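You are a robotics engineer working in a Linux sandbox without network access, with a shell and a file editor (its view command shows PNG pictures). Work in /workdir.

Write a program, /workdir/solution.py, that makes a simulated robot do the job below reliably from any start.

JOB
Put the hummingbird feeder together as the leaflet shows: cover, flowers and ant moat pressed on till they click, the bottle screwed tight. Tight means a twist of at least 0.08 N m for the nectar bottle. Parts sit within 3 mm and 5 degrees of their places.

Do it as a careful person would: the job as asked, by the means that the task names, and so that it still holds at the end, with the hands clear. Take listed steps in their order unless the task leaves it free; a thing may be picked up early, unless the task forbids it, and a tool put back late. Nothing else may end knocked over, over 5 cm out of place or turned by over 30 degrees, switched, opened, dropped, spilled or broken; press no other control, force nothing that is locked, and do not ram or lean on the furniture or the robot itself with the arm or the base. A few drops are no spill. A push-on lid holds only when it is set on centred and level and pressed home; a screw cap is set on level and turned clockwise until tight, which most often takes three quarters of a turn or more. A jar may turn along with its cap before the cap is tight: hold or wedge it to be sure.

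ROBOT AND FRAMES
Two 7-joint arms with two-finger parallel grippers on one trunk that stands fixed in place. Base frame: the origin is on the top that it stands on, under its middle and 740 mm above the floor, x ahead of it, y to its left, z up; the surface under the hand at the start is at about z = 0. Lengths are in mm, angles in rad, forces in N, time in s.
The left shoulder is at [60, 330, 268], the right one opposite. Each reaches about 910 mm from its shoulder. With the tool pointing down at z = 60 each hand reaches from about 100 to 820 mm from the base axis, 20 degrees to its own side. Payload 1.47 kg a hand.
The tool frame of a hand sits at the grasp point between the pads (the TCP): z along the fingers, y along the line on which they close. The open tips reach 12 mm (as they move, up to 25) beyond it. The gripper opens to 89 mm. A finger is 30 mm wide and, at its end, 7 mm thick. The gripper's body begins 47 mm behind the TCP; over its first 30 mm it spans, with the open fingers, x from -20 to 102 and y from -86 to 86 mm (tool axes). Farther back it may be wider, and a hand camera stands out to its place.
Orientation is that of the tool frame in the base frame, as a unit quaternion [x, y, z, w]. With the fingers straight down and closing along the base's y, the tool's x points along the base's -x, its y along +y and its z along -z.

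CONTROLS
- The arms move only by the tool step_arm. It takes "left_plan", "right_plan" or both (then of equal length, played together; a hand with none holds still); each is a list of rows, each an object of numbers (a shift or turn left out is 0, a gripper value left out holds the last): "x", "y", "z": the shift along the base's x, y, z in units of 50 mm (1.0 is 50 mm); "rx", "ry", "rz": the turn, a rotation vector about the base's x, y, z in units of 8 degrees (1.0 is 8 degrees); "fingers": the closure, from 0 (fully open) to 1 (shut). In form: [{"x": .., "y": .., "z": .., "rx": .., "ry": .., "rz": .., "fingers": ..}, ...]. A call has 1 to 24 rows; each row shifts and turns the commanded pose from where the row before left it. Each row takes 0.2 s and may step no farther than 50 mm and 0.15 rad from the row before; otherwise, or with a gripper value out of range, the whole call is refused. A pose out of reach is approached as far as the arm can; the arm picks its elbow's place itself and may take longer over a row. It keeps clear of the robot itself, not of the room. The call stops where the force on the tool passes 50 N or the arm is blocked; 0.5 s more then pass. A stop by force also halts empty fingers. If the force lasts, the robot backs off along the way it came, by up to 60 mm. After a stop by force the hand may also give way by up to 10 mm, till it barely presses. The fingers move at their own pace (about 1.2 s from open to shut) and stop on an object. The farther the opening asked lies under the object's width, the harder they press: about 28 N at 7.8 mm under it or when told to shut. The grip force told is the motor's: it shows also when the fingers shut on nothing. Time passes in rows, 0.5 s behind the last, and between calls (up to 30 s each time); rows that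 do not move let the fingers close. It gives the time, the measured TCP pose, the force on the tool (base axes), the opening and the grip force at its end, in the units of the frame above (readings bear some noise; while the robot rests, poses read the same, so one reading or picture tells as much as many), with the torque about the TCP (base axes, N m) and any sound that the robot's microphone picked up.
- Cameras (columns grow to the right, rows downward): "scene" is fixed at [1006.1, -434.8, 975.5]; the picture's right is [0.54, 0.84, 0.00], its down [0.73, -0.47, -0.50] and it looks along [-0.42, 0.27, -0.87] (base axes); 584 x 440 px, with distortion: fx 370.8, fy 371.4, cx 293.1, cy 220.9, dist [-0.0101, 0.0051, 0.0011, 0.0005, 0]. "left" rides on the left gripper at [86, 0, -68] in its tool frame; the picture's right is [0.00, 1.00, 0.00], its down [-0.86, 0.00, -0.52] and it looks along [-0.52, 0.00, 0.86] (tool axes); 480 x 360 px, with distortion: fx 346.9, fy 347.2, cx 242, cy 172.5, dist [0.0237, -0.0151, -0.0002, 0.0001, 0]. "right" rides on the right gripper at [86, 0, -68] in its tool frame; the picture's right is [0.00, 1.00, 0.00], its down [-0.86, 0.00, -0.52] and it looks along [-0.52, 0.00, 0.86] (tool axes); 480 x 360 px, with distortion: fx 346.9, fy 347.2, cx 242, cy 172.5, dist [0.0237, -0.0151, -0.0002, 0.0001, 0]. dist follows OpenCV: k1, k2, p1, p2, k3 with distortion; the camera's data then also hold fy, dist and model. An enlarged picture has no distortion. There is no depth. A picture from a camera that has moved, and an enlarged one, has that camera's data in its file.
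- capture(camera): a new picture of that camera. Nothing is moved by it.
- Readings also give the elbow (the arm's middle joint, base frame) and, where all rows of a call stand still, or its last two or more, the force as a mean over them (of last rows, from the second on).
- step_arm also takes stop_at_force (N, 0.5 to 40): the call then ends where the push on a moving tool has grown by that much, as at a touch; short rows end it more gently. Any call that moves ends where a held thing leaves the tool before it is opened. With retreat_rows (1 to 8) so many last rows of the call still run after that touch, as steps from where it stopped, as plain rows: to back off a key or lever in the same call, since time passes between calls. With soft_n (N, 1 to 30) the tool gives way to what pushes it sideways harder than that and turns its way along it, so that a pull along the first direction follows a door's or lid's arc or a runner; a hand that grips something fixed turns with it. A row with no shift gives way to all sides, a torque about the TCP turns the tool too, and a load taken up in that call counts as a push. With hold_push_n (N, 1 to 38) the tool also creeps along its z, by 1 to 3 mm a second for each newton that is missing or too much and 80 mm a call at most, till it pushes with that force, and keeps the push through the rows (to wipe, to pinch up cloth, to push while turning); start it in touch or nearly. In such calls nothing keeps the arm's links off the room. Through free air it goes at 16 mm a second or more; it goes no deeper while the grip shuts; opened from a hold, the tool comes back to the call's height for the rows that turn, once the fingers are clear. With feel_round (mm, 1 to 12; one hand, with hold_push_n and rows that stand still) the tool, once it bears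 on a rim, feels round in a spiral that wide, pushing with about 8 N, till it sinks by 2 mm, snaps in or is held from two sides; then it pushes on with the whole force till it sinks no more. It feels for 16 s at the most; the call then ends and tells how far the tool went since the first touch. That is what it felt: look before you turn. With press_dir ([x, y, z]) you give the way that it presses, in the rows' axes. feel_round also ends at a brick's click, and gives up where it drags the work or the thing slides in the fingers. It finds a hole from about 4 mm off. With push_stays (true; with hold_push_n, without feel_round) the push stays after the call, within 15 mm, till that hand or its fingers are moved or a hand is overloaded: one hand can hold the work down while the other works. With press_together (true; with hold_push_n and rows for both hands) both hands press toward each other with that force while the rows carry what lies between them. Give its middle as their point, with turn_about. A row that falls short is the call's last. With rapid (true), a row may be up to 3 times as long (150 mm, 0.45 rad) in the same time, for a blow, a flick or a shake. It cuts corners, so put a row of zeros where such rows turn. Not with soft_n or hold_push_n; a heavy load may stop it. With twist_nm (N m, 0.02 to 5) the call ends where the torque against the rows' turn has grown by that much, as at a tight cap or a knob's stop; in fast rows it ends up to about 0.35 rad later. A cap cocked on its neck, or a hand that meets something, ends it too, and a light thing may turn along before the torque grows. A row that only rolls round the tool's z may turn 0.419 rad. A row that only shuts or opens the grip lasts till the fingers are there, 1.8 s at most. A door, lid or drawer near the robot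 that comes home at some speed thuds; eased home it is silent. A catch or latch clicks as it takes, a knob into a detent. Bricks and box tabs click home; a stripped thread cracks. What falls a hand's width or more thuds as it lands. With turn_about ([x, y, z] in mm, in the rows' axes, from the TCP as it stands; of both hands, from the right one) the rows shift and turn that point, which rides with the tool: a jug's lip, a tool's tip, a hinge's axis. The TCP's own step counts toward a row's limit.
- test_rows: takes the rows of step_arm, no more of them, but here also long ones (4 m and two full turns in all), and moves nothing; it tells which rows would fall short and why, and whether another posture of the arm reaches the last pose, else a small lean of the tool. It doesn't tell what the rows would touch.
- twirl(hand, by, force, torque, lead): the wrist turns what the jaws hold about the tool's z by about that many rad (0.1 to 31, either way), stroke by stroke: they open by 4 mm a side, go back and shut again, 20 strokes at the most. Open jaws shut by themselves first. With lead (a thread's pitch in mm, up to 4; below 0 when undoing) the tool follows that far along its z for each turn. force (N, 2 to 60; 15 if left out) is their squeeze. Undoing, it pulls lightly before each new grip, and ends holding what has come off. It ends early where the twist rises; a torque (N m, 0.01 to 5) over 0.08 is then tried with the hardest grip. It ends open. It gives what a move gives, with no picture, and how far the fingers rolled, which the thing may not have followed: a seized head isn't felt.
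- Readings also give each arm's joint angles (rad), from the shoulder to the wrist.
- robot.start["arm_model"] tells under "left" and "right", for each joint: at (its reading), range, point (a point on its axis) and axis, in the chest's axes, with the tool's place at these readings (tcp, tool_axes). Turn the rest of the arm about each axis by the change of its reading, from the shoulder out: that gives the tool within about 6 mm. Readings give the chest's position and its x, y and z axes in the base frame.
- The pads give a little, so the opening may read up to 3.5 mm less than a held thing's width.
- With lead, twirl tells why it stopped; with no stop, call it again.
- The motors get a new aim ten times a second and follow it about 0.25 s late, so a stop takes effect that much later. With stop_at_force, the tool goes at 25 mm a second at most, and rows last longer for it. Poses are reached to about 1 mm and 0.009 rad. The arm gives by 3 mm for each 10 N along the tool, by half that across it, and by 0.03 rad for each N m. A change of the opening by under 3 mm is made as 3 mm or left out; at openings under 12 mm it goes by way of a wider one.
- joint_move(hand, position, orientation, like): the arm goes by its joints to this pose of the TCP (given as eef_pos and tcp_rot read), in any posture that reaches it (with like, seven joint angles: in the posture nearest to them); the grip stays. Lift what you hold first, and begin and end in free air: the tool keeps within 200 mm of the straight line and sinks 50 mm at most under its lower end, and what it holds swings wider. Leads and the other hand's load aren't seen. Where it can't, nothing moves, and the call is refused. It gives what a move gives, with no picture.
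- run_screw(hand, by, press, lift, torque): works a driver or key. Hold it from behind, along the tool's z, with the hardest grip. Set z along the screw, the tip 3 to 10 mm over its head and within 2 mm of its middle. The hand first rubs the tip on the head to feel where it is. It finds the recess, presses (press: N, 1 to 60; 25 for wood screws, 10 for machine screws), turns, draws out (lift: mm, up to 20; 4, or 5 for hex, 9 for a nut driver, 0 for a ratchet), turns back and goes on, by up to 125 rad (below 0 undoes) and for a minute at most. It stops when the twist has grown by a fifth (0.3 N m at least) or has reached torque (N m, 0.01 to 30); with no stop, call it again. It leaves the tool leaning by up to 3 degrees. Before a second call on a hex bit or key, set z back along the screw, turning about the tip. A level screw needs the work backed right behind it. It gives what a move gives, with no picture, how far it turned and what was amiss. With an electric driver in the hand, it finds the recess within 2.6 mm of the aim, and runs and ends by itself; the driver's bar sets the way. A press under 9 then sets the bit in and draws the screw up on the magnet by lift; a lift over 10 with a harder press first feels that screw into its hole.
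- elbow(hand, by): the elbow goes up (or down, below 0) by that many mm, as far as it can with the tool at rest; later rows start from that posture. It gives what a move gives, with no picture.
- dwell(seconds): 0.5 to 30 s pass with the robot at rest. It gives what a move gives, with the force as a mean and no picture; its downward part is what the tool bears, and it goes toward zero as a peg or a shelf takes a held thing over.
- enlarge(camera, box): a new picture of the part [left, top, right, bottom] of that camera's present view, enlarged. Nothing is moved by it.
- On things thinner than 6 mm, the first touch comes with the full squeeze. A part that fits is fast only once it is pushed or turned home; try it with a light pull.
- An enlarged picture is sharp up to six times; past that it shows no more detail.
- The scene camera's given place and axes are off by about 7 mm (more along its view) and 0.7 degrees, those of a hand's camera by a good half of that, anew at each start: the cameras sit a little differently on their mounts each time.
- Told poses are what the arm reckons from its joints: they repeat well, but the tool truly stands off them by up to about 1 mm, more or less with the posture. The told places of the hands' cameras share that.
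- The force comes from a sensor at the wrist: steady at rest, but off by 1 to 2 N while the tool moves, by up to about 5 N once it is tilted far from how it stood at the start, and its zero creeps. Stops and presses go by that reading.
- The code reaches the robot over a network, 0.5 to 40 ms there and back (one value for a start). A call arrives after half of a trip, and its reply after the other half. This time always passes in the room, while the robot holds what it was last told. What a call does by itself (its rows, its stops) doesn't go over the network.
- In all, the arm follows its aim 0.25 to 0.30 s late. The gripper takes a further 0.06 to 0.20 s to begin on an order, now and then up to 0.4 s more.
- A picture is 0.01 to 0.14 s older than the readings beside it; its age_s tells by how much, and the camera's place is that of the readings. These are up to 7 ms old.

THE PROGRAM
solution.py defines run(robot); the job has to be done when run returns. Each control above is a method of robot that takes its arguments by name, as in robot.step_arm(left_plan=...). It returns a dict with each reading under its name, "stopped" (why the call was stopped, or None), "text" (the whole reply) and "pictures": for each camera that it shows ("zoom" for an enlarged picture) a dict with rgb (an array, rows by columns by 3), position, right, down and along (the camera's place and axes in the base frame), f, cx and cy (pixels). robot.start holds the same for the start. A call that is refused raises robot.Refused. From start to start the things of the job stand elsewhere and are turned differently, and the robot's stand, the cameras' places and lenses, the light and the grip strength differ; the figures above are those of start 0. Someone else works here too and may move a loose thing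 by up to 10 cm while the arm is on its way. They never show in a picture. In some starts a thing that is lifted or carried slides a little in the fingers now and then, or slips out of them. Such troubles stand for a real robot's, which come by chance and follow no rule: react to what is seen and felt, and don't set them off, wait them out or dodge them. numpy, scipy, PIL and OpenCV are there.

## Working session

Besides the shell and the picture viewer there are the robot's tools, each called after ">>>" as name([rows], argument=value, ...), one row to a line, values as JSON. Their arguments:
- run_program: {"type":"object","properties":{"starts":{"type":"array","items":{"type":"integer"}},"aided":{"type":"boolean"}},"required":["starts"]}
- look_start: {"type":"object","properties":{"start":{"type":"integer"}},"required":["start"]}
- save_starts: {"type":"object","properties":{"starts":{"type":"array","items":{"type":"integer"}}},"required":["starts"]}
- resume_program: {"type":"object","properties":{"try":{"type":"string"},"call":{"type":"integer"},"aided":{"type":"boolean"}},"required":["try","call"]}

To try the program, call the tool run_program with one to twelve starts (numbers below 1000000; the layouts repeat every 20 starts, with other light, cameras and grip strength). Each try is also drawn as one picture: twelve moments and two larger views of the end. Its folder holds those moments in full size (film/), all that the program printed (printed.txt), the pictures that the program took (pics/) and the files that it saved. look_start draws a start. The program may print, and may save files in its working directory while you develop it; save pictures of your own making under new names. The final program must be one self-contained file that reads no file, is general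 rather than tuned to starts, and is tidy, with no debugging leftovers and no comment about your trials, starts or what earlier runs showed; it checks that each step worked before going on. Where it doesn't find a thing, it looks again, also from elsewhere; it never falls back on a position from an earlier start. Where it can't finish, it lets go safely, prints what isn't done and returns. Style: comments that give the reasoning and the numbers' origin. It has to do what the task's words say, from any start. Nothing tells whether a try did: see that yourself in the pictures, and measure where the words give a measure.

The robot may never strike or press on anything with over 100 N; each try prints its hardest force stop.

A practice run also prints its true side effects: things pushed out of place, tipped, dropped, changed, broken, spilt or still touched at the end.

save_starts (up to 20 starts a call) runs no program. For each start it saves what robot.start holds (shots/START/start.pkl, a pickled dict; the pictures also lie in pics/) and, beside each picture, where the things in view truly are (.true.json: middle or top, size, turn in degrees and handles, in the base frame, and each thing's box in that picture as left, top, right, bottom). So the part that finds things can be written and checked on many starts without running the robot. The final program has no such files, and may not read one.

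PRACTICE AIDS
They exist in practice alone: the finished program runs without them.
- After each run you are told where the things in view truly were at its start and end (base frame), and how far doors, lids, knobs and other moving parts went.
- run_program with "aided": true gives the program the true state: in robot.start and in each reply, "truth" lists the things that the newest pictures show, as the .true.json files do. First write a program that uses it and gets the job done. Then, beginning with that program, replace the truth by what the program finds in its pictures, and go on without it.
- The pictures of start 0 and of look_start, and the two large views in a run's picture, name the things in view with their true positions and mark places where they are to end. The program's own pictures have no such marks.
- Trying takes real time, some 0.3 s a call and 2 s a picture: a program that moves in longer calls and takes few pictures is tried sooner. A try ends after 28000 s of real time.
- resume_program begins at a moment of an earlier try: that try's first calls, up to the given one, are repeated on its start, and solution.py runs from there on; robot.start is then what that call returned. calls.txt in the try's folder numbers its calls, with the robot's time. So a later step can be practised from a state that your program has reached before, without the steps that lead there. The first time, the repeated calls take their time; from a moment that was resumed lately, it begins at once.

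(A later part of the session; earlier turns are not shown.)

```bash
cd /workdir; cat src/36_find.py src/40_rig.py
```

```text
# ---------------------------------------------------------------- finding things on the table

REACHED = (-330, -930), (1030, 930)  # the corners of all that the arms can get at
CELL = 20.0
TALL = 75.0  # no part stands this high on the table


def stereo_points(first, second):
    """Points in the room from two views side by side, wherever both show the same marking."""
    right = unit(second.at - first.at)
    along = unit(first.axes[:, 2] - first.axes[:, 2] @ right * right)
    span, focal = 96, first.focal[0]  # 96 px of disparity reach as near as 220 mm
    columns, rows = np.meshgrid(np.arange(-span, first.size[0]), np.arange(first.size[1]))
    rays = (along + (columns[..., None] - first.middle[0]) / focal * right
            + (rows[..., None] - first.middle[1]) / focal * np.cross(along, right))
    greys = [view.sample(view.logs.mean(-1), view.project(view.at + 500 * rays)) for view in (first, second)]
    matcher = cv2.StereoSGBM_create(0, span, 7, 200, 1200, 1, 0, 15, 80, 1)
    shift = matcher.compute(*(np.clip((grey - 2.4) * 80, 0, 255).astype('u1') for grey in greys)) / 16
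    slopes = [cv2.Sobel(grey, cv2.CV_32F, 1, 0) / 8 for grey in
              (greys[0], first.sample(greys[1], np.dstack([columns + span - shift, rows])))]
    both, one, two = (cv2.blur(a * b, (7, 7)) for a, b in (slopes, slopes[:1] * 2, slopes[1:] * 2))
    good = (shift > 5) & (np.abs(slopes[0]) > 0.03) & (both > 0.9 * np.sqrt(np.abs(one * two)))
    points = first.at + rays[good] * focal * length(second.at - first.at) / shift[good, None]
    return points[first.shows(points, 6) & second.shows(points, 6)]


def leaflet_corners(points):
    """The corners of the sloping plane that holds most of the tall points, from the table up."""
    points = points[:: max(1, len(points) // 4000)]
    random, best = np.random.default_rng(0), np.zeros(len(points), bool)
    for _ in range(300 if len(points) > 300 else 0):
        first = points[random.integers(len(points))]
        near = np.linalg.norm(points - first, axis=1) < 300
        normal = unit(np.cross(*(random.choice(points[near], 2) - first)))
        on_it = near & (np.abs((points - first) @ normal) < 7)
        if 0.25 < abs(normal[2]) < 0.93 and on_it.sum() > best.sum() and points[on_it, 2].std() > 15:
            best = on_it
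    if not best.any():
        return None
    for _ in range(2):
        middle = points[best].mean(0)
        normal = np.linalg.svd(points[best] - middle, full_matrices=False)[2][2]
        best = (np.abs((points - middle) @ normal) < 8) & (np.linalg.norm(points - middle, axis=1) < 300)
    across = unit(np.cross(Z, normal))
    up = np.cross(normal, across)
    # The print ends about 12 mm short of the card's edges.
    left, right = np.percentile((points[best] - middle) @ across, (0.5, 99.5)) + (-15, 15)
    top = np.percentile((points[best] - middle) @ up, 99.5) + 20
    return np.array([middle + a * across + b * up for a, b in
                     ((left, -middle[2] / up[2]), (right, -middle[2] / up[2]), (right, top), (left, top))])


def leaflet_columns(corners):
    """Columns under the card and under its stand, which reaches 25 mm past the upper edge."""
    across, up = corners[1] - corners[0], corners[3] - corners[0]
    wide, deep, radius = length(across), length(up[:2]), 14
    return np.array([(*(corners[0] + across * a / wide + up * b / deep)[:2], radius, up[2] * min(b + 6, deep) / deep)
                     for a in np.linspace(radius - 3, wide - radius + 3, int(wide / 18))
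                     for b in np.arange(radius - 3, deep + 25 - radius / 2, 16)])


def cell_columns(points):
    """Columns over the cells that hold many points and have such neighbours: no chance matches."""
    cells, which, counts = np.unique(np.round(points[:, :2] / CELL), axis=0, return_inverse=True, return_counts=True)
    columns = np.array([(*cells[i] * CELL, CELL * 0.7, np.sort(points[which.ravel() == i, 2])[-6] + 10)
                        for i in np.flatnonzero(counts >= 15)]).reshape(-1, 4)
    alike = (np.abs(columns[:, None] - columns) < (1.5 * CELL, 1.5 * CELL, 1, 90)).all(-1)
    return columns[alike.sum(1) >= 3]


def tall_things(pairs):
    """The leaflet's corners, if it was seen, and columns for it and for all else that is tall."""
    points = np.vstack([stereo_points(*pair) for pair in pairs])
    points = points[(points[:, 2] > TALL) & ((points[:, :2] > REACHED[0]) & (points[:, :2] < REACHED[1])).all(1)]
    robot = np.vstack([MAST_BALLS] + [pairs[0][0].balls[hand][:5] for hand in HANDS])
    points = points[ball_gaps(points[:, None], 0, robot) > 45]
    corners = leaflet_corners(points)
    if corners is None:
        return None, cell_columns(points)
    card = leaflet_columns(corners)
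    rest = cell_columns(points)
    beside = np.linalg.norm(rest[:, None, :2] - card[:, :2], axis=-1).min(1, initial=99) > 2 * CELL
    return corners, np.vstack([card, rest[beside]])


def dark_lines(dark):
    """Of a map of darkness with pixels of about 4 mm, what is narrow: not the floor or a shadow."""
    return np.minimum(cv2.morphologyEx(dark, cv2.MORPH_TOPHAT, np.ones((11, 11), 'u1')) / 0.1, 1)


class TopView:
    """Views straightened onto a plane at about the parts' height and blended into one map."""

    STEP = 4.0

    def __init__(self, views, leaflet, low, high, height=18.0):
        x, y = np.meshgrid(*(np.arange(a, b, self.STEP) for a, b in zip(low, high)))
        self.points = np.dstack([x, y, np.full(x.shape, height)])
        self.views, self.weights, self.maps = views, [], {}
        for view in views:
            printed = np.zeros(view.rgb.shape[:2], 'u1')
            if leaflet is not None:
                # The leaflet's pictures show the same parts. Only what is before the camera is drawn.
                steps = np.linspace(0, 1, 30)[:, None]
                rim = np.vstack([a + steps * (b - a) for a, b in zip(leaflet, np.roll(leaflet, 1, 0))])
                if (view.depth(rim) > 30).sum() > 3:
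                    fill(printed, view.project(rim[view.depth(rim) > 30]))
            seen = view.shows(self.points) & (view.sample(printed, view.project(self.points)) == 0)
            self.weights.append((seen * (500 / np.linalg.norm(self.points - view.at, axis=-1)) ** 4).astype('f4'))
        self.seen = (sum(self.weights) > 0.05).astype('f4')

    def blend(self, colour):
        if colour not in self.maps:
            total = sum(weight * view.sample(view.colour(colour), view.project(self.points))
                        for view, weight in zip(self.views, self.weights))
            image = total / (sum(self.weights) + 1e-6) * self.seen
            self.maps[colour] = dark_lines(image) if colour == 'dark' else image
        return self.maps[colour]

    def vouch_for(self, place, radius):
        """Lets the surroundings of a place count as table, whatever their colour."""
        near = np.linalg.norm((self.points - place)[..., :2], axis=-1) < radius
        self.maps['grey'] = np.maximum(self.blend('grey'), near * self.seen)

    def band(self, image, inner, outer, least_seen, half=0.0, angle=0.0):
        """Round each place, the mean of an image between two distances from a line 2 half long.
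        Where less than the least share of that band was seen, the unseen counts as zero."""
        steps = np.arange(-int((half + outer) / self.STEP), int((half + outer) / self.STEP) + 1) * self.STEP
        u, v = turn(-angle * Z)[:2, :2] @ np.reshape(np.meshgrid(steps, steps), (2, -1))
        distance = np.hypot(np.maximum(np.abs(u) - half, 0), v).reshape(len(steps), -1)
        kernel = ((distance >= inner) & (distance <= outer)).astype('f4')
        total, seen = (cv2.filter2D(each, -1, kernel / kernel.sum(), borderType=cv2.BORDER_CONSTANT)
                       for each in (image, self.seen))
        return total / np.maximum(seen, least_seen)

    def places(self, bands, half=0.0):
        """The spots (score, place, angle) that best match a pattern of bands (colour, inner and
        outer radius, weight), best first. Only those with grey round them are on this table."""
        angles = around(2 + 2 * int(half / 4))[:1 + int(half / 4)]
        scores = np.array([sum(weight * self.band(self.blend(colour), inner, outer, 0.6 if weight > 0 else 0.2, half, angle)
                               for colour, inner, outer, weight in bands) for angle in angles])
        size = bands[0][2]
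        best = scores.max(0) * np.clip(self.band(self.blend('grey'), size + 15, size + 60, 0.33) / 0.45, 0, 1)
        spots = []
        while best.max() > 0.12 and len(spots) < 8:
            at = np.unravel_index(best.argmax(), best.shape)
            spots.append((float(best[at]), self.points[at], angles[scores[(slice(None), *at)].argmax()]))
            best[np.linalg.norm(self.points - self.points[at], axis=-1) < 2 * size + half] = 0
        return spots


def silhouette_guesses(shape, rests, view, near, within):
    """Slides the shape's silhouette in each resting pose over the picture, up to within mm from a
    place. Returns the poses where they cover most of the colour and least else, best first."""
    shrink = min(1.0, 48 / (shape.size * view.pixels_per_mm(near)))
    colour, hidden = (cv2.resize(image, None, fx=shrink, fy=shrink, interpolation=cv2.INTER_AREA)
                      for image in (view.colour(shape.colour), view.robot_mask))
    gain = np.where(hidden, -0.1, (dark_lines(colour) if shape.colour == 'dark' else colour) - 0.5).astype('f4')
    pixel, slide, half = view.project(near), int(within * view.pixels_per_mm(near) * shrink) + 1, 34
    corner = np.round(pixel * shrink) - half - slide
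    window = cv2.warpAffine(gain, np.c_[np.eye(2), -corner], (2 * (half + slide) + 1,) * 2, borderValue=-0.2)
    guesses = []
    for rest in rests:
        height = shape.middle(rest)[2]
        at = view.ground(pixel, height) - rest[1] @ shape.centre

        def drawn(pieces):
            stamp = np.zeros((2 * half + 1,) * 2, 'u1')
            for piece in pieces:
                fill(stamp, (view.project(at + piece @ rest[1].T) - pixel) * shrink + half)
            return stamp.astype('f4')

        scores = cv2.matchTemplate(window, drawn(shape.pieces) * (1 - drawn(shape.window)), cv2.TM_CCORR)
        _, score, _, best = cv2.minMaxLoc(scores)
        centre = view.ground((corner + best + half + 0.5) / shrink - 0.5, height)
        guesses.append((score, (centre - rest[1] @ shape.centre, rest[1])))
    return [pose for _, pose in sorted(guesses, key=lambda guess: -guess[0])]


def tilt_of(pose):
    return angle_between(pose[1][:, 2], Z)


def measure(shape, guess, views, floors):
    """Fits a thing that lies about. floors(place) gives the heights that it can lie on there.

    One picture tells distance and a slight tilt poorly, so the thing is taken to touch a floor, and
    to be upright if it nearly is, unless that fits clearly worse."""
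    leeway = min(0.12, 6 / shape.size)
    pose, share = fit(shape, guess, views, (8, 8, 3, leeway, leeway, 0.3))
    found, middle, rotation = [(pose, share - 0.15)], shape.middle(pose), pose[1]
    if tilt_of(pose) < leeway:
        rotation, leeway = swing(rotation[:, 2], Z) @ rotation, 0.005
    for floor in floors(middle):
        height = shape.middle(shape.standing(rotation, middle, floor))[2]
        settled = shape.standing(rotation, views[-1].ground(views[-1].project(middle), height), floor)
        found.append(fit(shape, settled, views, (4, 4, 0.2, leeway / 3, leeway / 3, 0.2), (4, 2, 1.2)))
    return best_of(found)


def recognise(kind, view, near, floors, within=35):
    """The pose and share of the best fit to a part that lies within some mm of a place."""
    guesses = []
    for rests in kind.rests:
        poses = [kind.shape.standing(rest, near, max(floors(near))) for rest in rests]
        guesses += silhouette_guesses(kind.shape, poses, view, near, within)[:kind.tries]
    return best_of(measure(kind.shape, guess, [view], floors) for guess in guesses)


def spokes_turned(pose, view):
    """The ring's pose with its x axis along one of its six spokes, which the outline doesn't show."""
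    points = pose[0] + circle(74, 11, 180) @ pose[1].T
    light = view.sample(view.logs.max(-1), view.project(points)[None])[0]
    thin = np.clip(np.minimum(np.roll(light, 3), np.roll(light, -3)) - light, 0, 0.3) * view.shows(points)
    return pose[0], pose[1] @ turn(np.angle(thin @ np.exp(6j * around(180))) / 6 * Z)


# ---------------------------------------------------------------- moving and looking

# In transit the hand stays over all that may lie on the table unseen.
UNSEEN = np.array([[0, 0, 5000, 45.0]])


def other(hand):
    return 'left' if hand == 'right' else 'right'


def outward(hand):
    return np.sign(SHOULDER[hand][1])


def from_shoulder(hand, places):
    return np.linalg.norm((places - SHOULDER[hand])[..., :2], axis=-1)


def camera_pose(at, along):
    """The tool pose that puts its camera at a place, looking along a way, with the picture level."""
    along = unit(along)
    right = unit(np.cross(Z, along))
    return compose((at, np.c_[right, np.cross(along, right), along]), invert(CAMERA_MOUNT))


def drawn_back(pose, by):
    return shifted(pose, -by * pose[1][:, 2])


class Rig:
    """The robot with its latest readings and what is known to be in its way. One arm works at a
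    time; the other waits, folded up high."""

    def __init__(self, robot):
        self.robot, self.now, self.clicks, self.parked = robot, dict(robot.start), 0, set()
        self.correction = {hand: NO_CORRECTION for hand in HANDS}
        self.calibration = {hand: 0.0 for hand in HANDS}
        self.mount = {hand: compose(invert(self.pose(hand)), told_pose(robot.start['pictures'][hand]))
                      for hand in HANDS}
        self.load = {hand: NO_BALLS for hand in HANDS}
        self.waiting = {hand: self.balls(hand)[:5] for hand in HANDS}  # each arm as last parked
        self.trail = {hand: [] for hand in HANDS}  # the postures that each arm has gone through
        self.obstacles = {}
        # No wall stands within these discs (x, y, radius): round the mast, round the arms' feet,
        # which need this room to turn, round the hands as they started and straight ahead.
        self.free = [(0, 0, 125), (480, 0, 250)]
        for hand in HANDS:
            self.free += [(*SHOULDER[hand][:2], 190), (*self.pose(hand)[0][:2], 120), (400, 300 * outward(hand), 200)]

    def call(self, control, **arguments):
        reply = getattr(self.robot, control)(**arguments)
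        self.now.update(reply)
        self.clicks += 'snap' in str(reply.get('heard'))
        return reply

    def pose(self, hand):
        return np.array(self.now[hand + '_eef_pos']), Rotation.from_quat(self.now[hand + '_tcp_rot']).as_matrix()

    def joints(self, hand):
        return np.array(self.now[hand + '_joint angles'])

    def width(self, hand):
        return self.now[hand + '_gripper_width']

    def twist(self, hand):
        return self.now[hand + '_wrist_torque'][2]

    def balls(self, hand):
        (at, rotation), load = self.pose(hand), self.load[hand]
        return np.vstack([robot_balls(hand, self.joints(hand), self.width(hand)),
                          np.c_[at + load[:, :3] @ rotation.T, load[:, 3]]])

    def space(self, hand, width=None, without=None, extra=NO_BALLS, loaded=True, planning=False):
        """The room for one arm. For planning, the other arm counts as parked."""
        columns = [extra] + [each for thing, each in self.obstacles.items() if thing is not without]
        second = self.waiting[other(hand)] if planning else self.balls(other(hand))
        fixed = np.vstack([MAST_BALLS, second])
        return Space(hand, self.width(hand) if width is None else width, np.vstack(columns), fixed,
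                     np.array(self.free, float), self.load[hand] if loaded else NO_BALLS)

    def free_hands(self, place):
        """The empty hands, first the one that is handier for a place or is at work already."""
        return sorted((hand for hand in HANDS if not len(self.load[hand])), key=lambda hand: (
            max(abs(from_shoulder(hand, place) - 420), 130) + 100 * (hand in self.parked)))

    def use(self, hand):
        self.park(other(hand))
        self.parked.discard(hand)

    def park(self, hand):
        if hand not in self.parked:
            options = [(out, yaw) for out in (0.9, 0.45, 0.0) for yaw in around(6)]
            ways = [[(SHOULDER[hand] + 210 * heading(out * outward(hand)) + 290 * Z, turn(yaw * Z) @ DOWN)]
                    for out, yaw in options]
            self.reach(hand, ways, np.array([1 - out for out, _ in options]))
            self.parked.add(hand)
            self.waiting[hand] = self.balls(hand)

    def reach(self, hand, ways, extra_costs=0.0, space=None, least_gap=0.0):
        """Travels to the first pose of the cheapest of the ways and returns that way's index."""
        costs, joints = (space or self.space(hand)).postures(ways, self.joints(hand), least_gap)
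        costs = costs + extra_costs
        order = [int(i) for i in np.argsort(costs) if np.isfinite(costs[i])]
        for count, spare, search in ((4, 12, False), (1, 12, True), (4, 5, False), (3, 3, True)):
            for i in order[:count]:
                legs = self.space(hand, extra=UNSEEN).path(self.joints(hand), joints[i],
                                                           self.trail[hand][-6:], spare, search)
                if legs and all(self.leg(hand, each) for each in legs):
                    return i
        raise NoWay(f'the {hand} hand finds no way there')

    def leg(self, hand, joints, splits=2):
        """Goes by the joints to a posture. False if the robot refuses that."""
        position, rotation = tool_at(hand, joints)
        try:
            reply = self.call('joint_move', hand=hand, position=position.tolist(), like=joints.tolist(),
                              orientation=Rotation.from_matrix(rotation).as_quat().tolist())
        except self.robot.Refused:
            # A leg that bulges too far from the straight line is refused; its halves bulge less.
            middle = (self.joints(hand) + joints) / 2
            return splits > 0 and self.leg(hand, middle, splits - 1) and self.leg(hand, joints, splits - 1)
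        if reply['stopped']:
            raise Failed(f'the {hand} arm was stopped: {reply["stopped"]}')
        self.trail[hand].append(joints)
        return True

    def step(self, hand, rows, **options):
        """Plays rows and says why they were stopped, if they were."""
        return self.call('step_arm', **{hand + '_plan': rows}, **options)['stopped']

    def rows(self, hand, pose):
        at, rotation = self.pose(hand)
        shift, spin = pose[0] - at, turn_between(rotation, pose[1])
        count = int(np.ceil(max(length(shift) / 30, length(spin) / 0.12, 1)))
        values = np.r_[shift / 50, np.degrees(spin) / 8] / count
        return [dict(zip(('x', 'y', 'z', 'rx', 'ry', 'rz'), values.tolist()))] * min(count, 24)

    def line(self, hand, pose):
        stopped = self.step(hand, self.rows(hand, pose))
        if stopped:
            raise Failed(f'the {hand} arm was stopped: {stopped}')

    def feel(self, hand, pose, force=3.5):
        """Goes straight to a pose unless it touches something. Returns how far short it ended."""
        self.step(hand, self.rows(hand, pose), stop_at_force=force)
        return length(pose[0] - self.pose(hand)[0])

    def push(self, hand, force):
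        """Bears straight down with a force, which lasts till the next move."""
        self.step(hand, [{}] * 2, hold_push_n=force, press_dir=[0, 0, -1])

    def roll(self, hand, angle, step, **options):
        """Turns the hand about the upright, clockwise from above, in rows of at most step rad."""
        count = min(int(abs(angle) / step) + 1, 24)
        return self.step(hand, [{'rz': -np.degrees(np.clip(angle / count, -step, step)) / 8}] * count, **options)

    def spin(self, hand):
        """The last joint's angle, counted clockwise from above when the fingers point down."""
        return self.joints(hand)[6] * SENSE[hand][6]

    def free_roll(self, hand, without):
        """The least and the most spin to which the hand can roll from where it is."""
        spins = np.linspace(-2.9, 2.9, 59)
        joints = np.tile(self.joints(hand), (len(spins), 1))
        joints[:, 6] = spins * SENSE[hand][6]
        blocked = spins[self.space(hand, without=without).gaps(joints) < 3]
        first = blocked[blocked < self.spin(hand)].max(initial=-3.0) + 0.1
        last = blocked[blocked >= self.spin(hand)].min(initial=3.0) - 0.1
        if last - first < 1.9:
            raise NoWay(f'the {hand} hand has no room to turn')
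        return first, last

    def fingers(self, hand, width):
        self.step(hand, [{'fingers': float(np.clip(1 - width / OPEN, 0, 1))}])

    def view_of(self, hand, picture):
        return View(picture, hand, self.correction[hand], {each: self.balls(each) for each in HANDS},
                    self.mount[hand], self.width(hand))

    def capture(self, hand):
        return self.view_of(hand, self.call('capture', camera=hand)['pictures'][hand])

    def enlarge(self, hand, box):
        return self.view_of(hand, self.call('enlarge', camera=hand, box=[float(b) for b in box])['pictures']['zoom'])

    def close_up(self, hand, point, size):
        """An enlarged picture, at least size mm wide and high, round a point."""
        picture = self.robot.start['pictures'][hand]
        at, axes = compose(compose(self.pose(hand), self.mount[hand]), self.correction[hand])
        x, y, depth = (point - at) @ axes
        high, wide = picture['rgb'].shape[:2]
        half = vec(wide, high) / 2 * np.clip(picture['f'] * size / max(depth, 1) / high, 1 / 6, 1)
        middle = vec(picture['cx'], picture['cy']) + picture['f'] * vec(x, y) / max(depth, 1)
        middle = np.clip(middle, half, vec(wide, high) - half)
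        return self.enlarge(hand, np.r_[middle - half, middle + half])

    def calibrate(self, hand):
        """Finds how the camera truly sits from where it shows the open fingers, which stand in the
        picture's lower corners. Before a dark background it is tried again at the next stop."""
        if self.calibration[hand] > 0.75 or self.width(hand) < OPEN - 2:
            return
        views = [self.enlarge(hand, box) for box in ((0, 210, 200, 360), (280, 210, 480, 360))]
        for view in views:
            view.robot_mask[:] = 0
        tool = views[0].tool
        seen, share = fit(fingers_shape(self.width(hand)), tool, views, (4, 4, 4, 0.005, 0.005, 0.005),
                          (7, 6, 4, 3, 2, 1, 0.6), tool[1])
        if share > self.calibration[hand]:
            true_camera = compose(tool, compose(invert(seen), (views[0].at, views[0].axes)))
            self.calibration[hand], self.correction[hand] = share, compose(invert(views[0].told), true_camera)

    def aim(self, hand, point, distance, spread, shunned=()):
        """Puts the camera at a distance from a point, with a free sight of all within spread mm of
        it, and if it can not from the shunned directions."""
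        sides = np.array([heading(yaw) * np.cos(up) + Z * np.sin(up) for yaw in around(12) for up in (1.3, 1.05, 0.8, 0.55)])
        space = self.space(hand)
        steps = np.linspace(0.3, 0.9, 9)
        sight = point + distance * steps[:, None] * sides[:, None]
        widths = spread * (1 - steps)
        blocked = -np.minimum(space.room_gaps(sight, widths), ball_gaps(sight, widths, np.vstack([space.fixed, self.balls(hand)[:5]])))
        costs = 2 * np.abs(np.arcsin(sides[:, 2]) - 1.05) + 0.15 * np.clip(blocked, 0, 40)
        for side in shunned:
            costs += 1.5 * (sides @ side > 0.85)
        return sides[self.reach(hand, [[camera_pose(point + side * distance, -side)] for side in sides], costs, least_gap=12)]
```

```bash
cd /workdir; cat src/50_table.py exp/dev.py
```

```text
# ---------------------------------------------------------------- keeping track of the parts

# Where each hand's camera surveys from, 540 mm up (x, y outward, heading in degrees): ahead, out
# to its own side, back at the robot's feet and across the middle.
SURVEY_STOPS = (400, 250, 12), (370, 250, 100), (590, 260, 180), (380, 400, -90)
NOT_SURVEYED = np.array([[0, 0, 5000, 290.0]])  # higher than the leaflet
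SPOTS = np.array([(x, y, 0.0) for x in range(100, 720, 15) for y in range(-450, 451, 15)])


class Part:
    """One thing on the table. Its pose is None while it is missing, and rough till a close view
    bears it out."""

    def __init__(self, kind):
        self.kind, self.shape, self.name = kind, kind.shape, kind.name
        self.pose = self.view = None
        self.missed_at = []  # where it was looked for in vain
        self.seen_from = []  # the directions of the close looks so far
        self.misses = []  # the hands and grips that were tried on it
        self.tries = 0

    @property
    def place(self):
        return self.shape.middle(self.pose)


class Table:
    """Where the parts are, loose or mounted in the feeder, and how they are found again."""

    def __init__(self, rig):
        self.rig, self.leaflet = rig, None
        names = ('basin', 'ring', 'cover', 'bottle', 'moat', 'board') + ('flower',) * 4
        self.parts = [Part(KINDS[name]) for name in names]
        self.basin, self.ring, self.cover, self.bottle, self.moat, self.board = self.parts[:6]
        self.flowers = self.parts[6:]
        self.frame = np.zeros(3), np.eye(3)  # the feeder's foot, with x toward a port of the cover
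        self.mounted = {}  # for each part in the feeder, where its foot is in that frame
        self.standing_room = [(0, 0)] + [SHOULDER[hand][:2] for hand in HANDS]

    @property
    def anchor(self):
        """The mounted part that shows best where the feeder is."""
        return [part for part in (self.basin, self.ring, self.cover) if part in self.mounted][-1]

    def note(self, part, pose, view=None):
        """Records a pose, with the view that bears it out. The feeder moves with a mounted part."""
        if part in self.mounted and pose is not None:
            rotation = self.frame[1]
            if part is self.cover and view is not None:
                # The cover looks the same each quarter turn; the nearest keeps the ports' order.
                turned = azimuth(pose[1][:, 0] @ rotation)
                rotation = turn(((turned + np.pi / 4) % (np.pi / 2) - np.pi / 4) * Z) @ rotation
            self.frame = pose[0] * (1, 1, 0), rotation
            for each, seat in self.mounted.items():
                self.mount(each, seat)
            return
        part.pose, part.view = pose, view
        if pose is not None:
            self.rig.obstacles[part] = part.shape.columns(pose) + (view is None) * vec(0, 0, 5, 5)
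        elif part not in self.mounted:
            self.rig.obstacles.pop(part, None)
        if view is not None:
            # Whoever laid the part there had room for a hand round it.
            self.rig.free.append((*part.place[:2], 150))

    def lose(self, part):
        part.missed_at.append(part.place)
        self.note(part, None)

    def mount(self, part, seat):
        self.mounted[part] = seat
        part.pose = compose(self.frame, (seat, np.eye(3)))
        self.rig.obstacles[part] = part.shape.columns(part.pose)

    def unmount(self, part):
        del self.mounted[part]
        self.note(part, part.pose)

    def seats(self, part):
        """Where a part can go, in the feeder's frame: on the axis, or in a port that is free."""
        if part not in self.flowers:
            return [part.kind.seat * Z]
        return [port + part.kind.seat * Z for port in PORTS
                if all(length((seat - port)[:2]) > 1 for seat in self.mounted.values())]

    def place_of(self, seat):
        return self.frame[0] + self.frame[1] @ seat

    def floors(self, part):
        """A function that gives the heights on which the part can lie at a place."""
        def heights(place):
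            if part in self.mounted:
                return [self.mounted[part][2]]
            raised = []  # heights, each with how far inside its edge the place is
            if self.board.pose is not None and part is not self.board:
                local = (place - self.board.pose[0]) @ self.board.pose[1]
                raised.append((12.0, (vec(172.5, 35) - np.abs(local[:2])).min()))
            if self.cover in self.mounted:
                raised.append((43.0, 63 - length((place - self.frame[0])[:2])))
            for seat in self.seats(part) if self.mounted else ():
                apart = length((place - self.place_of(seat))[:2])
                raised.append((seat[2] + part.kind.loose, -apart / 2))
            return ([height for height, inside in raised if inside > -10]
                    + [0.0] * all(inside < 10 for _, inside in raised))
        return heights

    def spot_costs(self, places, part, room, ignored=None):
        """How bad places are for setting a part down with room mm round its middle. Both hands
        should get there with the fingers down, and turn all round without meeting what is tall."""
        columns = np.vstack([each for thing, each in self.rig.obstacles.items()
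                             if thing is not part and thing is not ignored])
        beside = np.linalg.norm(places[:, None, :2] - columns[:, :2], axis=-1) - columns[:, 2]
        known = np.array(self.standing_room, float)
        shortfalls = (
            (room - beside.min(1, initial=room), 12),
            (part.shape.size / 2 + 10 - beside.min(1, initial=room), 1),
            (175 - beside[:, columns[:, 3] > 100].min(1, initial=175), 15),
            (240 - np.linalg.norm(places, axis=1), 15),  # the mast
            (50 + outside_by(known[outline_of(known)], places[:, :2]), 20),  # the table's edge
            *((np.abs(from_shoulder(hand, places) - 445) - 155, 25) for hand in HANDS))
        return sum(np.maximum(short, 0) / per_unit for short, per_unit in shortfalls)

    def free_spot(self, part, near, room):
        costs = self.spot_costs(SPOTS, part, room) + np.linalg.norm(SPOTS - near, axis=1) / 1000
        return SPOTS[costs.argmin()], costs.min()

    def survey(self):
        """Looks over all that the arms can reach, in stereo pairs that also show what is tall."""
        rig, pairs = self.rig, []
        rig.obstacles.setdefault('tall', NOT_SURVEYED)
        for hand in sorted(HANDS, key=lambda each: each in rig.parked):
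            rig.use(hand)
            stops = [(vec(x, y * outward(hand), 540), np.radians(way * outward(hand)))
                     for x, y, way in SURVEY_STOPS]
            while stops:
                poses = [camera_pose(at, heading(way + aside) * 0.62 - Z * 0.79)
                         for at, way in stops for aside in (0, 0.25, -0.25)]
                ways = [[shifted(pose, side * 30 * pose[1][:, 1]) for side in sides]
                        for pose in poses for sides in ((1, -1), (-1, 1))]
                try:
                    choice = rig.reach(hand, ways, np.tile([0, 0, 0.6, 0.6, 0.6, 0.6], len(stops)))
                except NoWay:
                    break  # the other stops overlap these
                rig.calibrate(hand)
                first = rig.capture(hand)
                rig.line(hand, ways[choice][1])
                pairs.append((first, rig.capture(hand)))
                del stops[choice // 6]
        if not pairs:
            raise Failed('no camera gets a view of the table')
        if not self.mounted:
            self.leaflet, rig.obstacles['tall'] = tall_things(pairs)
            if self.leaflet is not None:
                self.standing_room += [corner[:2] for corner in self.leaflet[:2]]
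        return [view for pair in pairs for view in pair]

    def take_stock(self):
        views = self.survey()
        self.spot(views, [part for part in self.parts if part.pose is None])
        if self.board.pose is not None:
            sockets = self.board.place + SOCKETS @ self.board.pose[1].T
            views.sort(key=lambda view: -view.shows(sockets).sum() * view.pixels_per_mm(sockets[1]))
            self.refine_board(views[:3], (14, 10, 6, 4, 3))

    def refine_board(self, views, reaches):
        (at, rotation), slack = self.board.pose, (10, 10, 0.2, 0.002, 0.002, 0.05)
        pose, share = best_of(fit(BOARD, (at, rotation @ turn(end * Z)), views, slack, reaches)
                              for end in (0, np.pi))
        if share > self.board.kind.enough:
            self.note(self.board, pose, views[0])

    def spot(self, views, parts, bounds=REACHED):
        """Gives each missing part the best place in the views that nothing else explains."""
        alike = {part.shape.colour for part in parts if part not in self.mounted}
        for view in views:
            for each in self.mounted:
                if each.shape.colour in alike and each.pose is not None:
                    view.hide(each.shape, each.pose)
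        top = TopView(views, self.leaflet, *bounds)
        if self.mounted:
            top.vouch_for(self.frame[0], 100)
        places = {kind: top.places(kind.pattern, kind.half) for kind in {each.kind for each in parts}}
        for part in parts:
            def merit(found):
                score, place, _ = found
                for each in self.parts:
                    if (each.pose is not None and each not in self.mounted
                            and each.shape.colour == part.shape.colour
                            and length((each.place - place)[:2]) < each.shape.size / 2):
                        score -= 1 if each.kind is part.kind or each.view is not None else 0.3
                return score - 0.2 * sum(length((at - place)[:2]) < 30 for at in part.missed_at[1:])

            best = max(places[part.kind], key=merit, default=None)
            if best is not None and merit(best) > 0.33:
                self.guess(part, best[1], turn(best[2] * Z) @ part.kind.rests[0][0])
                self.standing_room.append(best[1][:2])

    def guess(self, part, place, rotation):
        self.note(part, part.shape.standing(rotation, place, max(self.floors(part)(place))))

    def look_at(self, place, distance, spread, shunned=()):
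        """Aims an empty hand's camera at a place. Returns the hand and the side it looks from."""
        for hand in self.rig.free_hands(place):
            self.rig.use(hand)
            for farther in (1, 1.5, 2.2):
                try:
                    return hand, self.rig.aim(hand, place, distance * farther, spread, shunned)
                except NoWay:
                    continue
        raise NoWay('no camera gets a view of that place')

    def locate(self, part):
        """Looks closely at a part. Where it isn't, looks from higher up, then all over the table."""
        overviews, surveyed = [], False
        for _ in range(7):
            if part.pose is None and part.missed_at and len(overviews) < 3:
                place = part.missed_at[-1] * (1, 1, 0)
                hand, side = self.look_at(place, 400, 100, overviews)
                overviews.append(side)
                self.spot([self.rig.capture(hand)], [part], (place[:2] - 330, place[:2] + 330))
            elif part.pose is None and not surveyed:
                surveyed = True
                self.spot(self.survey(), [part])
            if part.pose is not None and self.study(part):
                return
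        raise Failed(f'the {part.name} is nowhere to be seen')

    def study(self, part):
        """Takes a close look at a part, and at what lies so near that the fingers must mind it."""
        size = part.shape.size
        hand, side = self.look_at(part.place, 165 + 0.55 * size, size / 2, part.seen_from[-2:])
        part.seen_from.append(side)
        if not self.identify(part, hand):
            self.lose(part)
            return False
        for each in self.parts:
            if each.pose is not None and each.view is None and each not in self.mounted:
                columns = self.rig.obstacles[each]
                gaps = np.linalg.norm(columns[:, :2] - part.place[:2], axis=1) - columns[:, 2]
                if gaps.min() < size / 2 + 30:
                    self.identify(each, hand)
        return True

    def close_up(self, part, hand, margin):
        """A picture of a part without what is mounted over it or could be taken for it."""
        view = self.rig.close_up(hand, part.place, part.shape.size + margin)
        order = list(self.mounted)
        later = order[order.index(part) + 1:] if part in order else []
        for each in self.parts:
            known = each.view is not None or each in order
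            if each.pose is not None and (each in later or (
                    each.kind is part.kind and each is not part and known)):
                view.hide(each.shape, each.pose)
        return view

    def identify(self, part, hand):
        """Finds a part's pose anew in a picture from where the hand is."""
        view = self.close_up(part, hand, 60)
        if part is self.board:
            return self.refine_board([view], (8, 5, 3, 2))
        pose, share = recognise(part.kind, view, part.place, self.floors(part))
        return self.accept(part, spokes_turned(pose, view) if part is self.ring else pose, share, view)

    def confirm(self, part, hand):
        """Sees that a loose part is still as it was. The two views together tell its pose best."""
        view = self.close_up(part, hand, 50)
        found = measure(part.shape, part.pose, [part.view, view], self.floors(part))
        return self.accept(part, *found, view)

    def track(self, hand, held=None):
        """Measures where the feeder is now, looking past the part that the hand holds."""
        anchor = self.anchor
        if anchor.pose is None:
            return False
        view = self.close_up(anchor, hand, 20)
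        if held is not None:
            view.hide(held.part.shape, compose(view.tool, held.pose))
        found = fit(anchor.shape, anchor.pose, [view], (6, 6, 0.3, 0.003, 0.003, 0.15),
                    (12, 8, 5, 3, 2, 1.2))
        return self.accept(anchor, *found, view)

    def accept(self, part, pose, share, view):
        if share > part.kind.enough:
            self.note(part, pose, view)
        return share > part.kind.enough


# ---- development layer: logs and overlays only
def _dev():
    import os, sys, time, pickle, resource, traceback, builtins
    np.set_printoptions(precision=1, suppress=True, linewidth=250)
    G = globals(); log = open('log.txt', 'w'); st = dict(t=0, n=0, truth=[], k=0, fit=None); os.makedirs('ov', exist_ok=True); store = open('views.pkl', 'wb')
    def P(*a): builtins.print('%5.1f' % st['t'], *a, file=log, flush=True)
    def pr(*a): P('PRINT', *a); builtins.print('%.0f' % st['t'], *a)
    G['print'] = pr
    def wrap(cls, name):
        def deco(f):
            old = getattr(cls, name) if cls else G[name]
            new = lambda *a, **k: f(old, *a, **k)
            setattr(cls, name, new) if cls else G.__setitem__(name, new)
        return deco
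    def where():
        f, names = sys._getframe(3), []
        while f and len(names) < 3:
            if f.f_code.co_name not in ('<lambda>', '_', 'step', '<genexpr>'): names.append(f.f_code.co_name)
            f = f.f_back
        return '<'.join(names)
    def keep(v):
        if not hasattr(v, 'id'):
            v.id = st['k'] = st['k'] + 1
            d = {k: x for k, x in v.__dict__.items() if k not in ('logs', 'tints', 'robot_mask', 'rgb')}; d['png'] = cv2.imencode('.png', v.rgb)[1]; d['truth'] = st['truth']; d['t'] = st['t']; d['where'] = where()
            pickle.dump(('view', d), store); store.flush()
        return v
    def overlay(view, shape, pose, name, text):
        im = np.ascontiguousarray(view.rgb[:, :, ::-1]).copy(); im[view.robot_mask > 0] = im[view.robot_mask > 0] * 0.75 + (40, 10, 0)
        loc = contour(shape, pose, view, 5)[0]; W = pose[0] + loc @ pose[1].T
        for u, ok in zip(view.project(W), view.shows(W)):
            if abs(u).max() < 3000: cv2.circle(im, tuple(np.round(u * 8).astype(int).tolist()), 8, (0, 255, 0) if ok else (255, 0, 0), -1, shift=3)
        cv2.putText(im, text, (4, 20), 0, .6, (0, 255, 255), 2); cv2.imwrite('ov/%03d_%s.jpg' % (view.id, name), im)
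        pickle.dump(('fit', dict(id=view.id, name=name, pose=pose, text=text, mask=np.packbits(view.robot_mask))), store); store.flush()
    def against(part, pose):
        c = part.shape.middle(pose); L = [t for t in st['truth'] if part.name in t['name']]
        if not L: return ''
        t = min(L, key=lambda t: length(t['centre'] - c)); return 'err %s tilt %s' % (c - t['centre'], t['tilt'])
    @wrap(Rig, 'call')
    def _(old, self, control, **k):
        try: r = old(self, control, **k)
        except self.robot.Refused as e: P('REFUSED', control, where(), str(e)[:200]); raise
        st['t'] = r.get('time_s', st['t']); st['n'] += 1; st['truth'] = r.get('truth') or st['truth']
        if control in ('capture', 'enlarge'):
            if r.get('heard'): P('HEARD', r['heard'])
            return r
        h = k.get('hand') or [x for x in k if 'plan' in x][0][:-5]; at, R = self.pose(h)
        extra = '|'.join(l for l in r['text'].split('\n') if not l.startswith(('left_', 'right_', 'chest', 'time_s', 'truth', 'stopped')) and 'joints allow' not in l)[:200]
        P('  #%d' % st['n'], where(), h[0], at, 'tilt %.0f' % np.degrees(angle_between(R[:, 2], -Z)), 'F', np.array(r[h + '_force']), 'Tz', self.twist(h), 'w', self.width(h), 'q7 %.2f' % self.spin(h), k.get('hold_push_n', ''), ('STOP ' + r['stopped'][:110]) if r['stopped'] else '', extra)
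        return r
    @wrap(Rig, 'view_of')
    def _(old, *a): return keep(old(*a))
    @wrap(Rig, 'calibrate')
    def _(old, self, hand):
        b = self.calibration[hand]; old(self, hand)
        if b != self.calibration[hand]: P('calib', hand, self.correction[hand][0], '%.2f' % self.calibration[hand])
    @wrap(Table, 'accept')
    def _(old, self, part, pose, share, view):
        w = where().split('<')[0]; w = sys._getframe(2).f_code.co_name
        P('SEE', w, part.name, 'v%d' % view.id, part.shape.middle(pose), 'tilt %.1f' % np.degrees(tilt_of(pose)), 'low %.1f' % part.shape.lowest(pose), 'share %.2f' % share, against(part, pose), 'LOW' if share <= part.kind.enough else '')
        overlay(view, part.shape, pose, w + '_' + part.name, '%.0fs %s %.2f' % (st['t'], w, share)); return old(self, part, pose, share, view)
    @wrap(None, 'fit')
    def _(old, shape, pose, views, *a, **k):
        r = old(shape, pose, views, *a, **k); st['fit'] = ((st['fit'] or [])[-1:] + [(r, views[-1])]); return r
    @wrap(Job, 'look_in_hand')
    def _(old, self):
        b = self.held.pose; share = old(self); h = self.held; v = st['fit'][-1][1]; pose = compose(v.tool, h.pose)
        P('HAND', h.part.name, 'v%d' % v.id, 'd', h.part.shape.middle(h.pose) - h.part.shape.middle(b), np.degrees(turn_between(b[1], h.pose[1])), 'shares', ['%.2f' % f[0][1] for f in st['fit']], against(h.part, pose))
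        overlay(v, h.part.shape, pose, 'hand_' + h.part.name, '%.0fs hand %.2f' % (st['t'], share)); return share
    @wrap(Table, 'spot')
    def _(old, self, views, parts, *a):
        old(self, views, parts, *a)
        for p in parts: P('SPOT', p.name, p.pose and p.place, 'v%d' % views[-1].id)
        P('leaflet', None if self.leaflet is None else self.leaflet.round().tolist(), 'tall', len(self.rig.obstacles['tall']))
    @wrap(Table, 'refine_board')
    def _(old, self, *a): old(self, *a); P('BOARD', self.board.place, '%.0f' % np.degrees(azimuth(self.board.pose[1][:, 0])), ['%.2f' % f[0][1] for f in st['fit']])
    @wrap(Job, 'plan')
    def _(old, self, part, targets):
        t0 = time.process_time(); r = old(self, part, targets)
        P('PLAN', part.name, r and (r[0], 'grip %d' % part.kind.grips.index(r[1]), r[2].place, r[2].tilt, r[2].seat is not None), 'cpu %.1f' % (time.process_time() - t0)); return r
    @wrap(Job, 'run')
    def _(old, self):
        try: old(self)
        except Exception: P(traceback.format_exc()); raise
        finally: P('END cpu %.0f' % time.process_time(), 'MB', resource.getrusage(0).ru_maxrss // 1024)
_dev()
```

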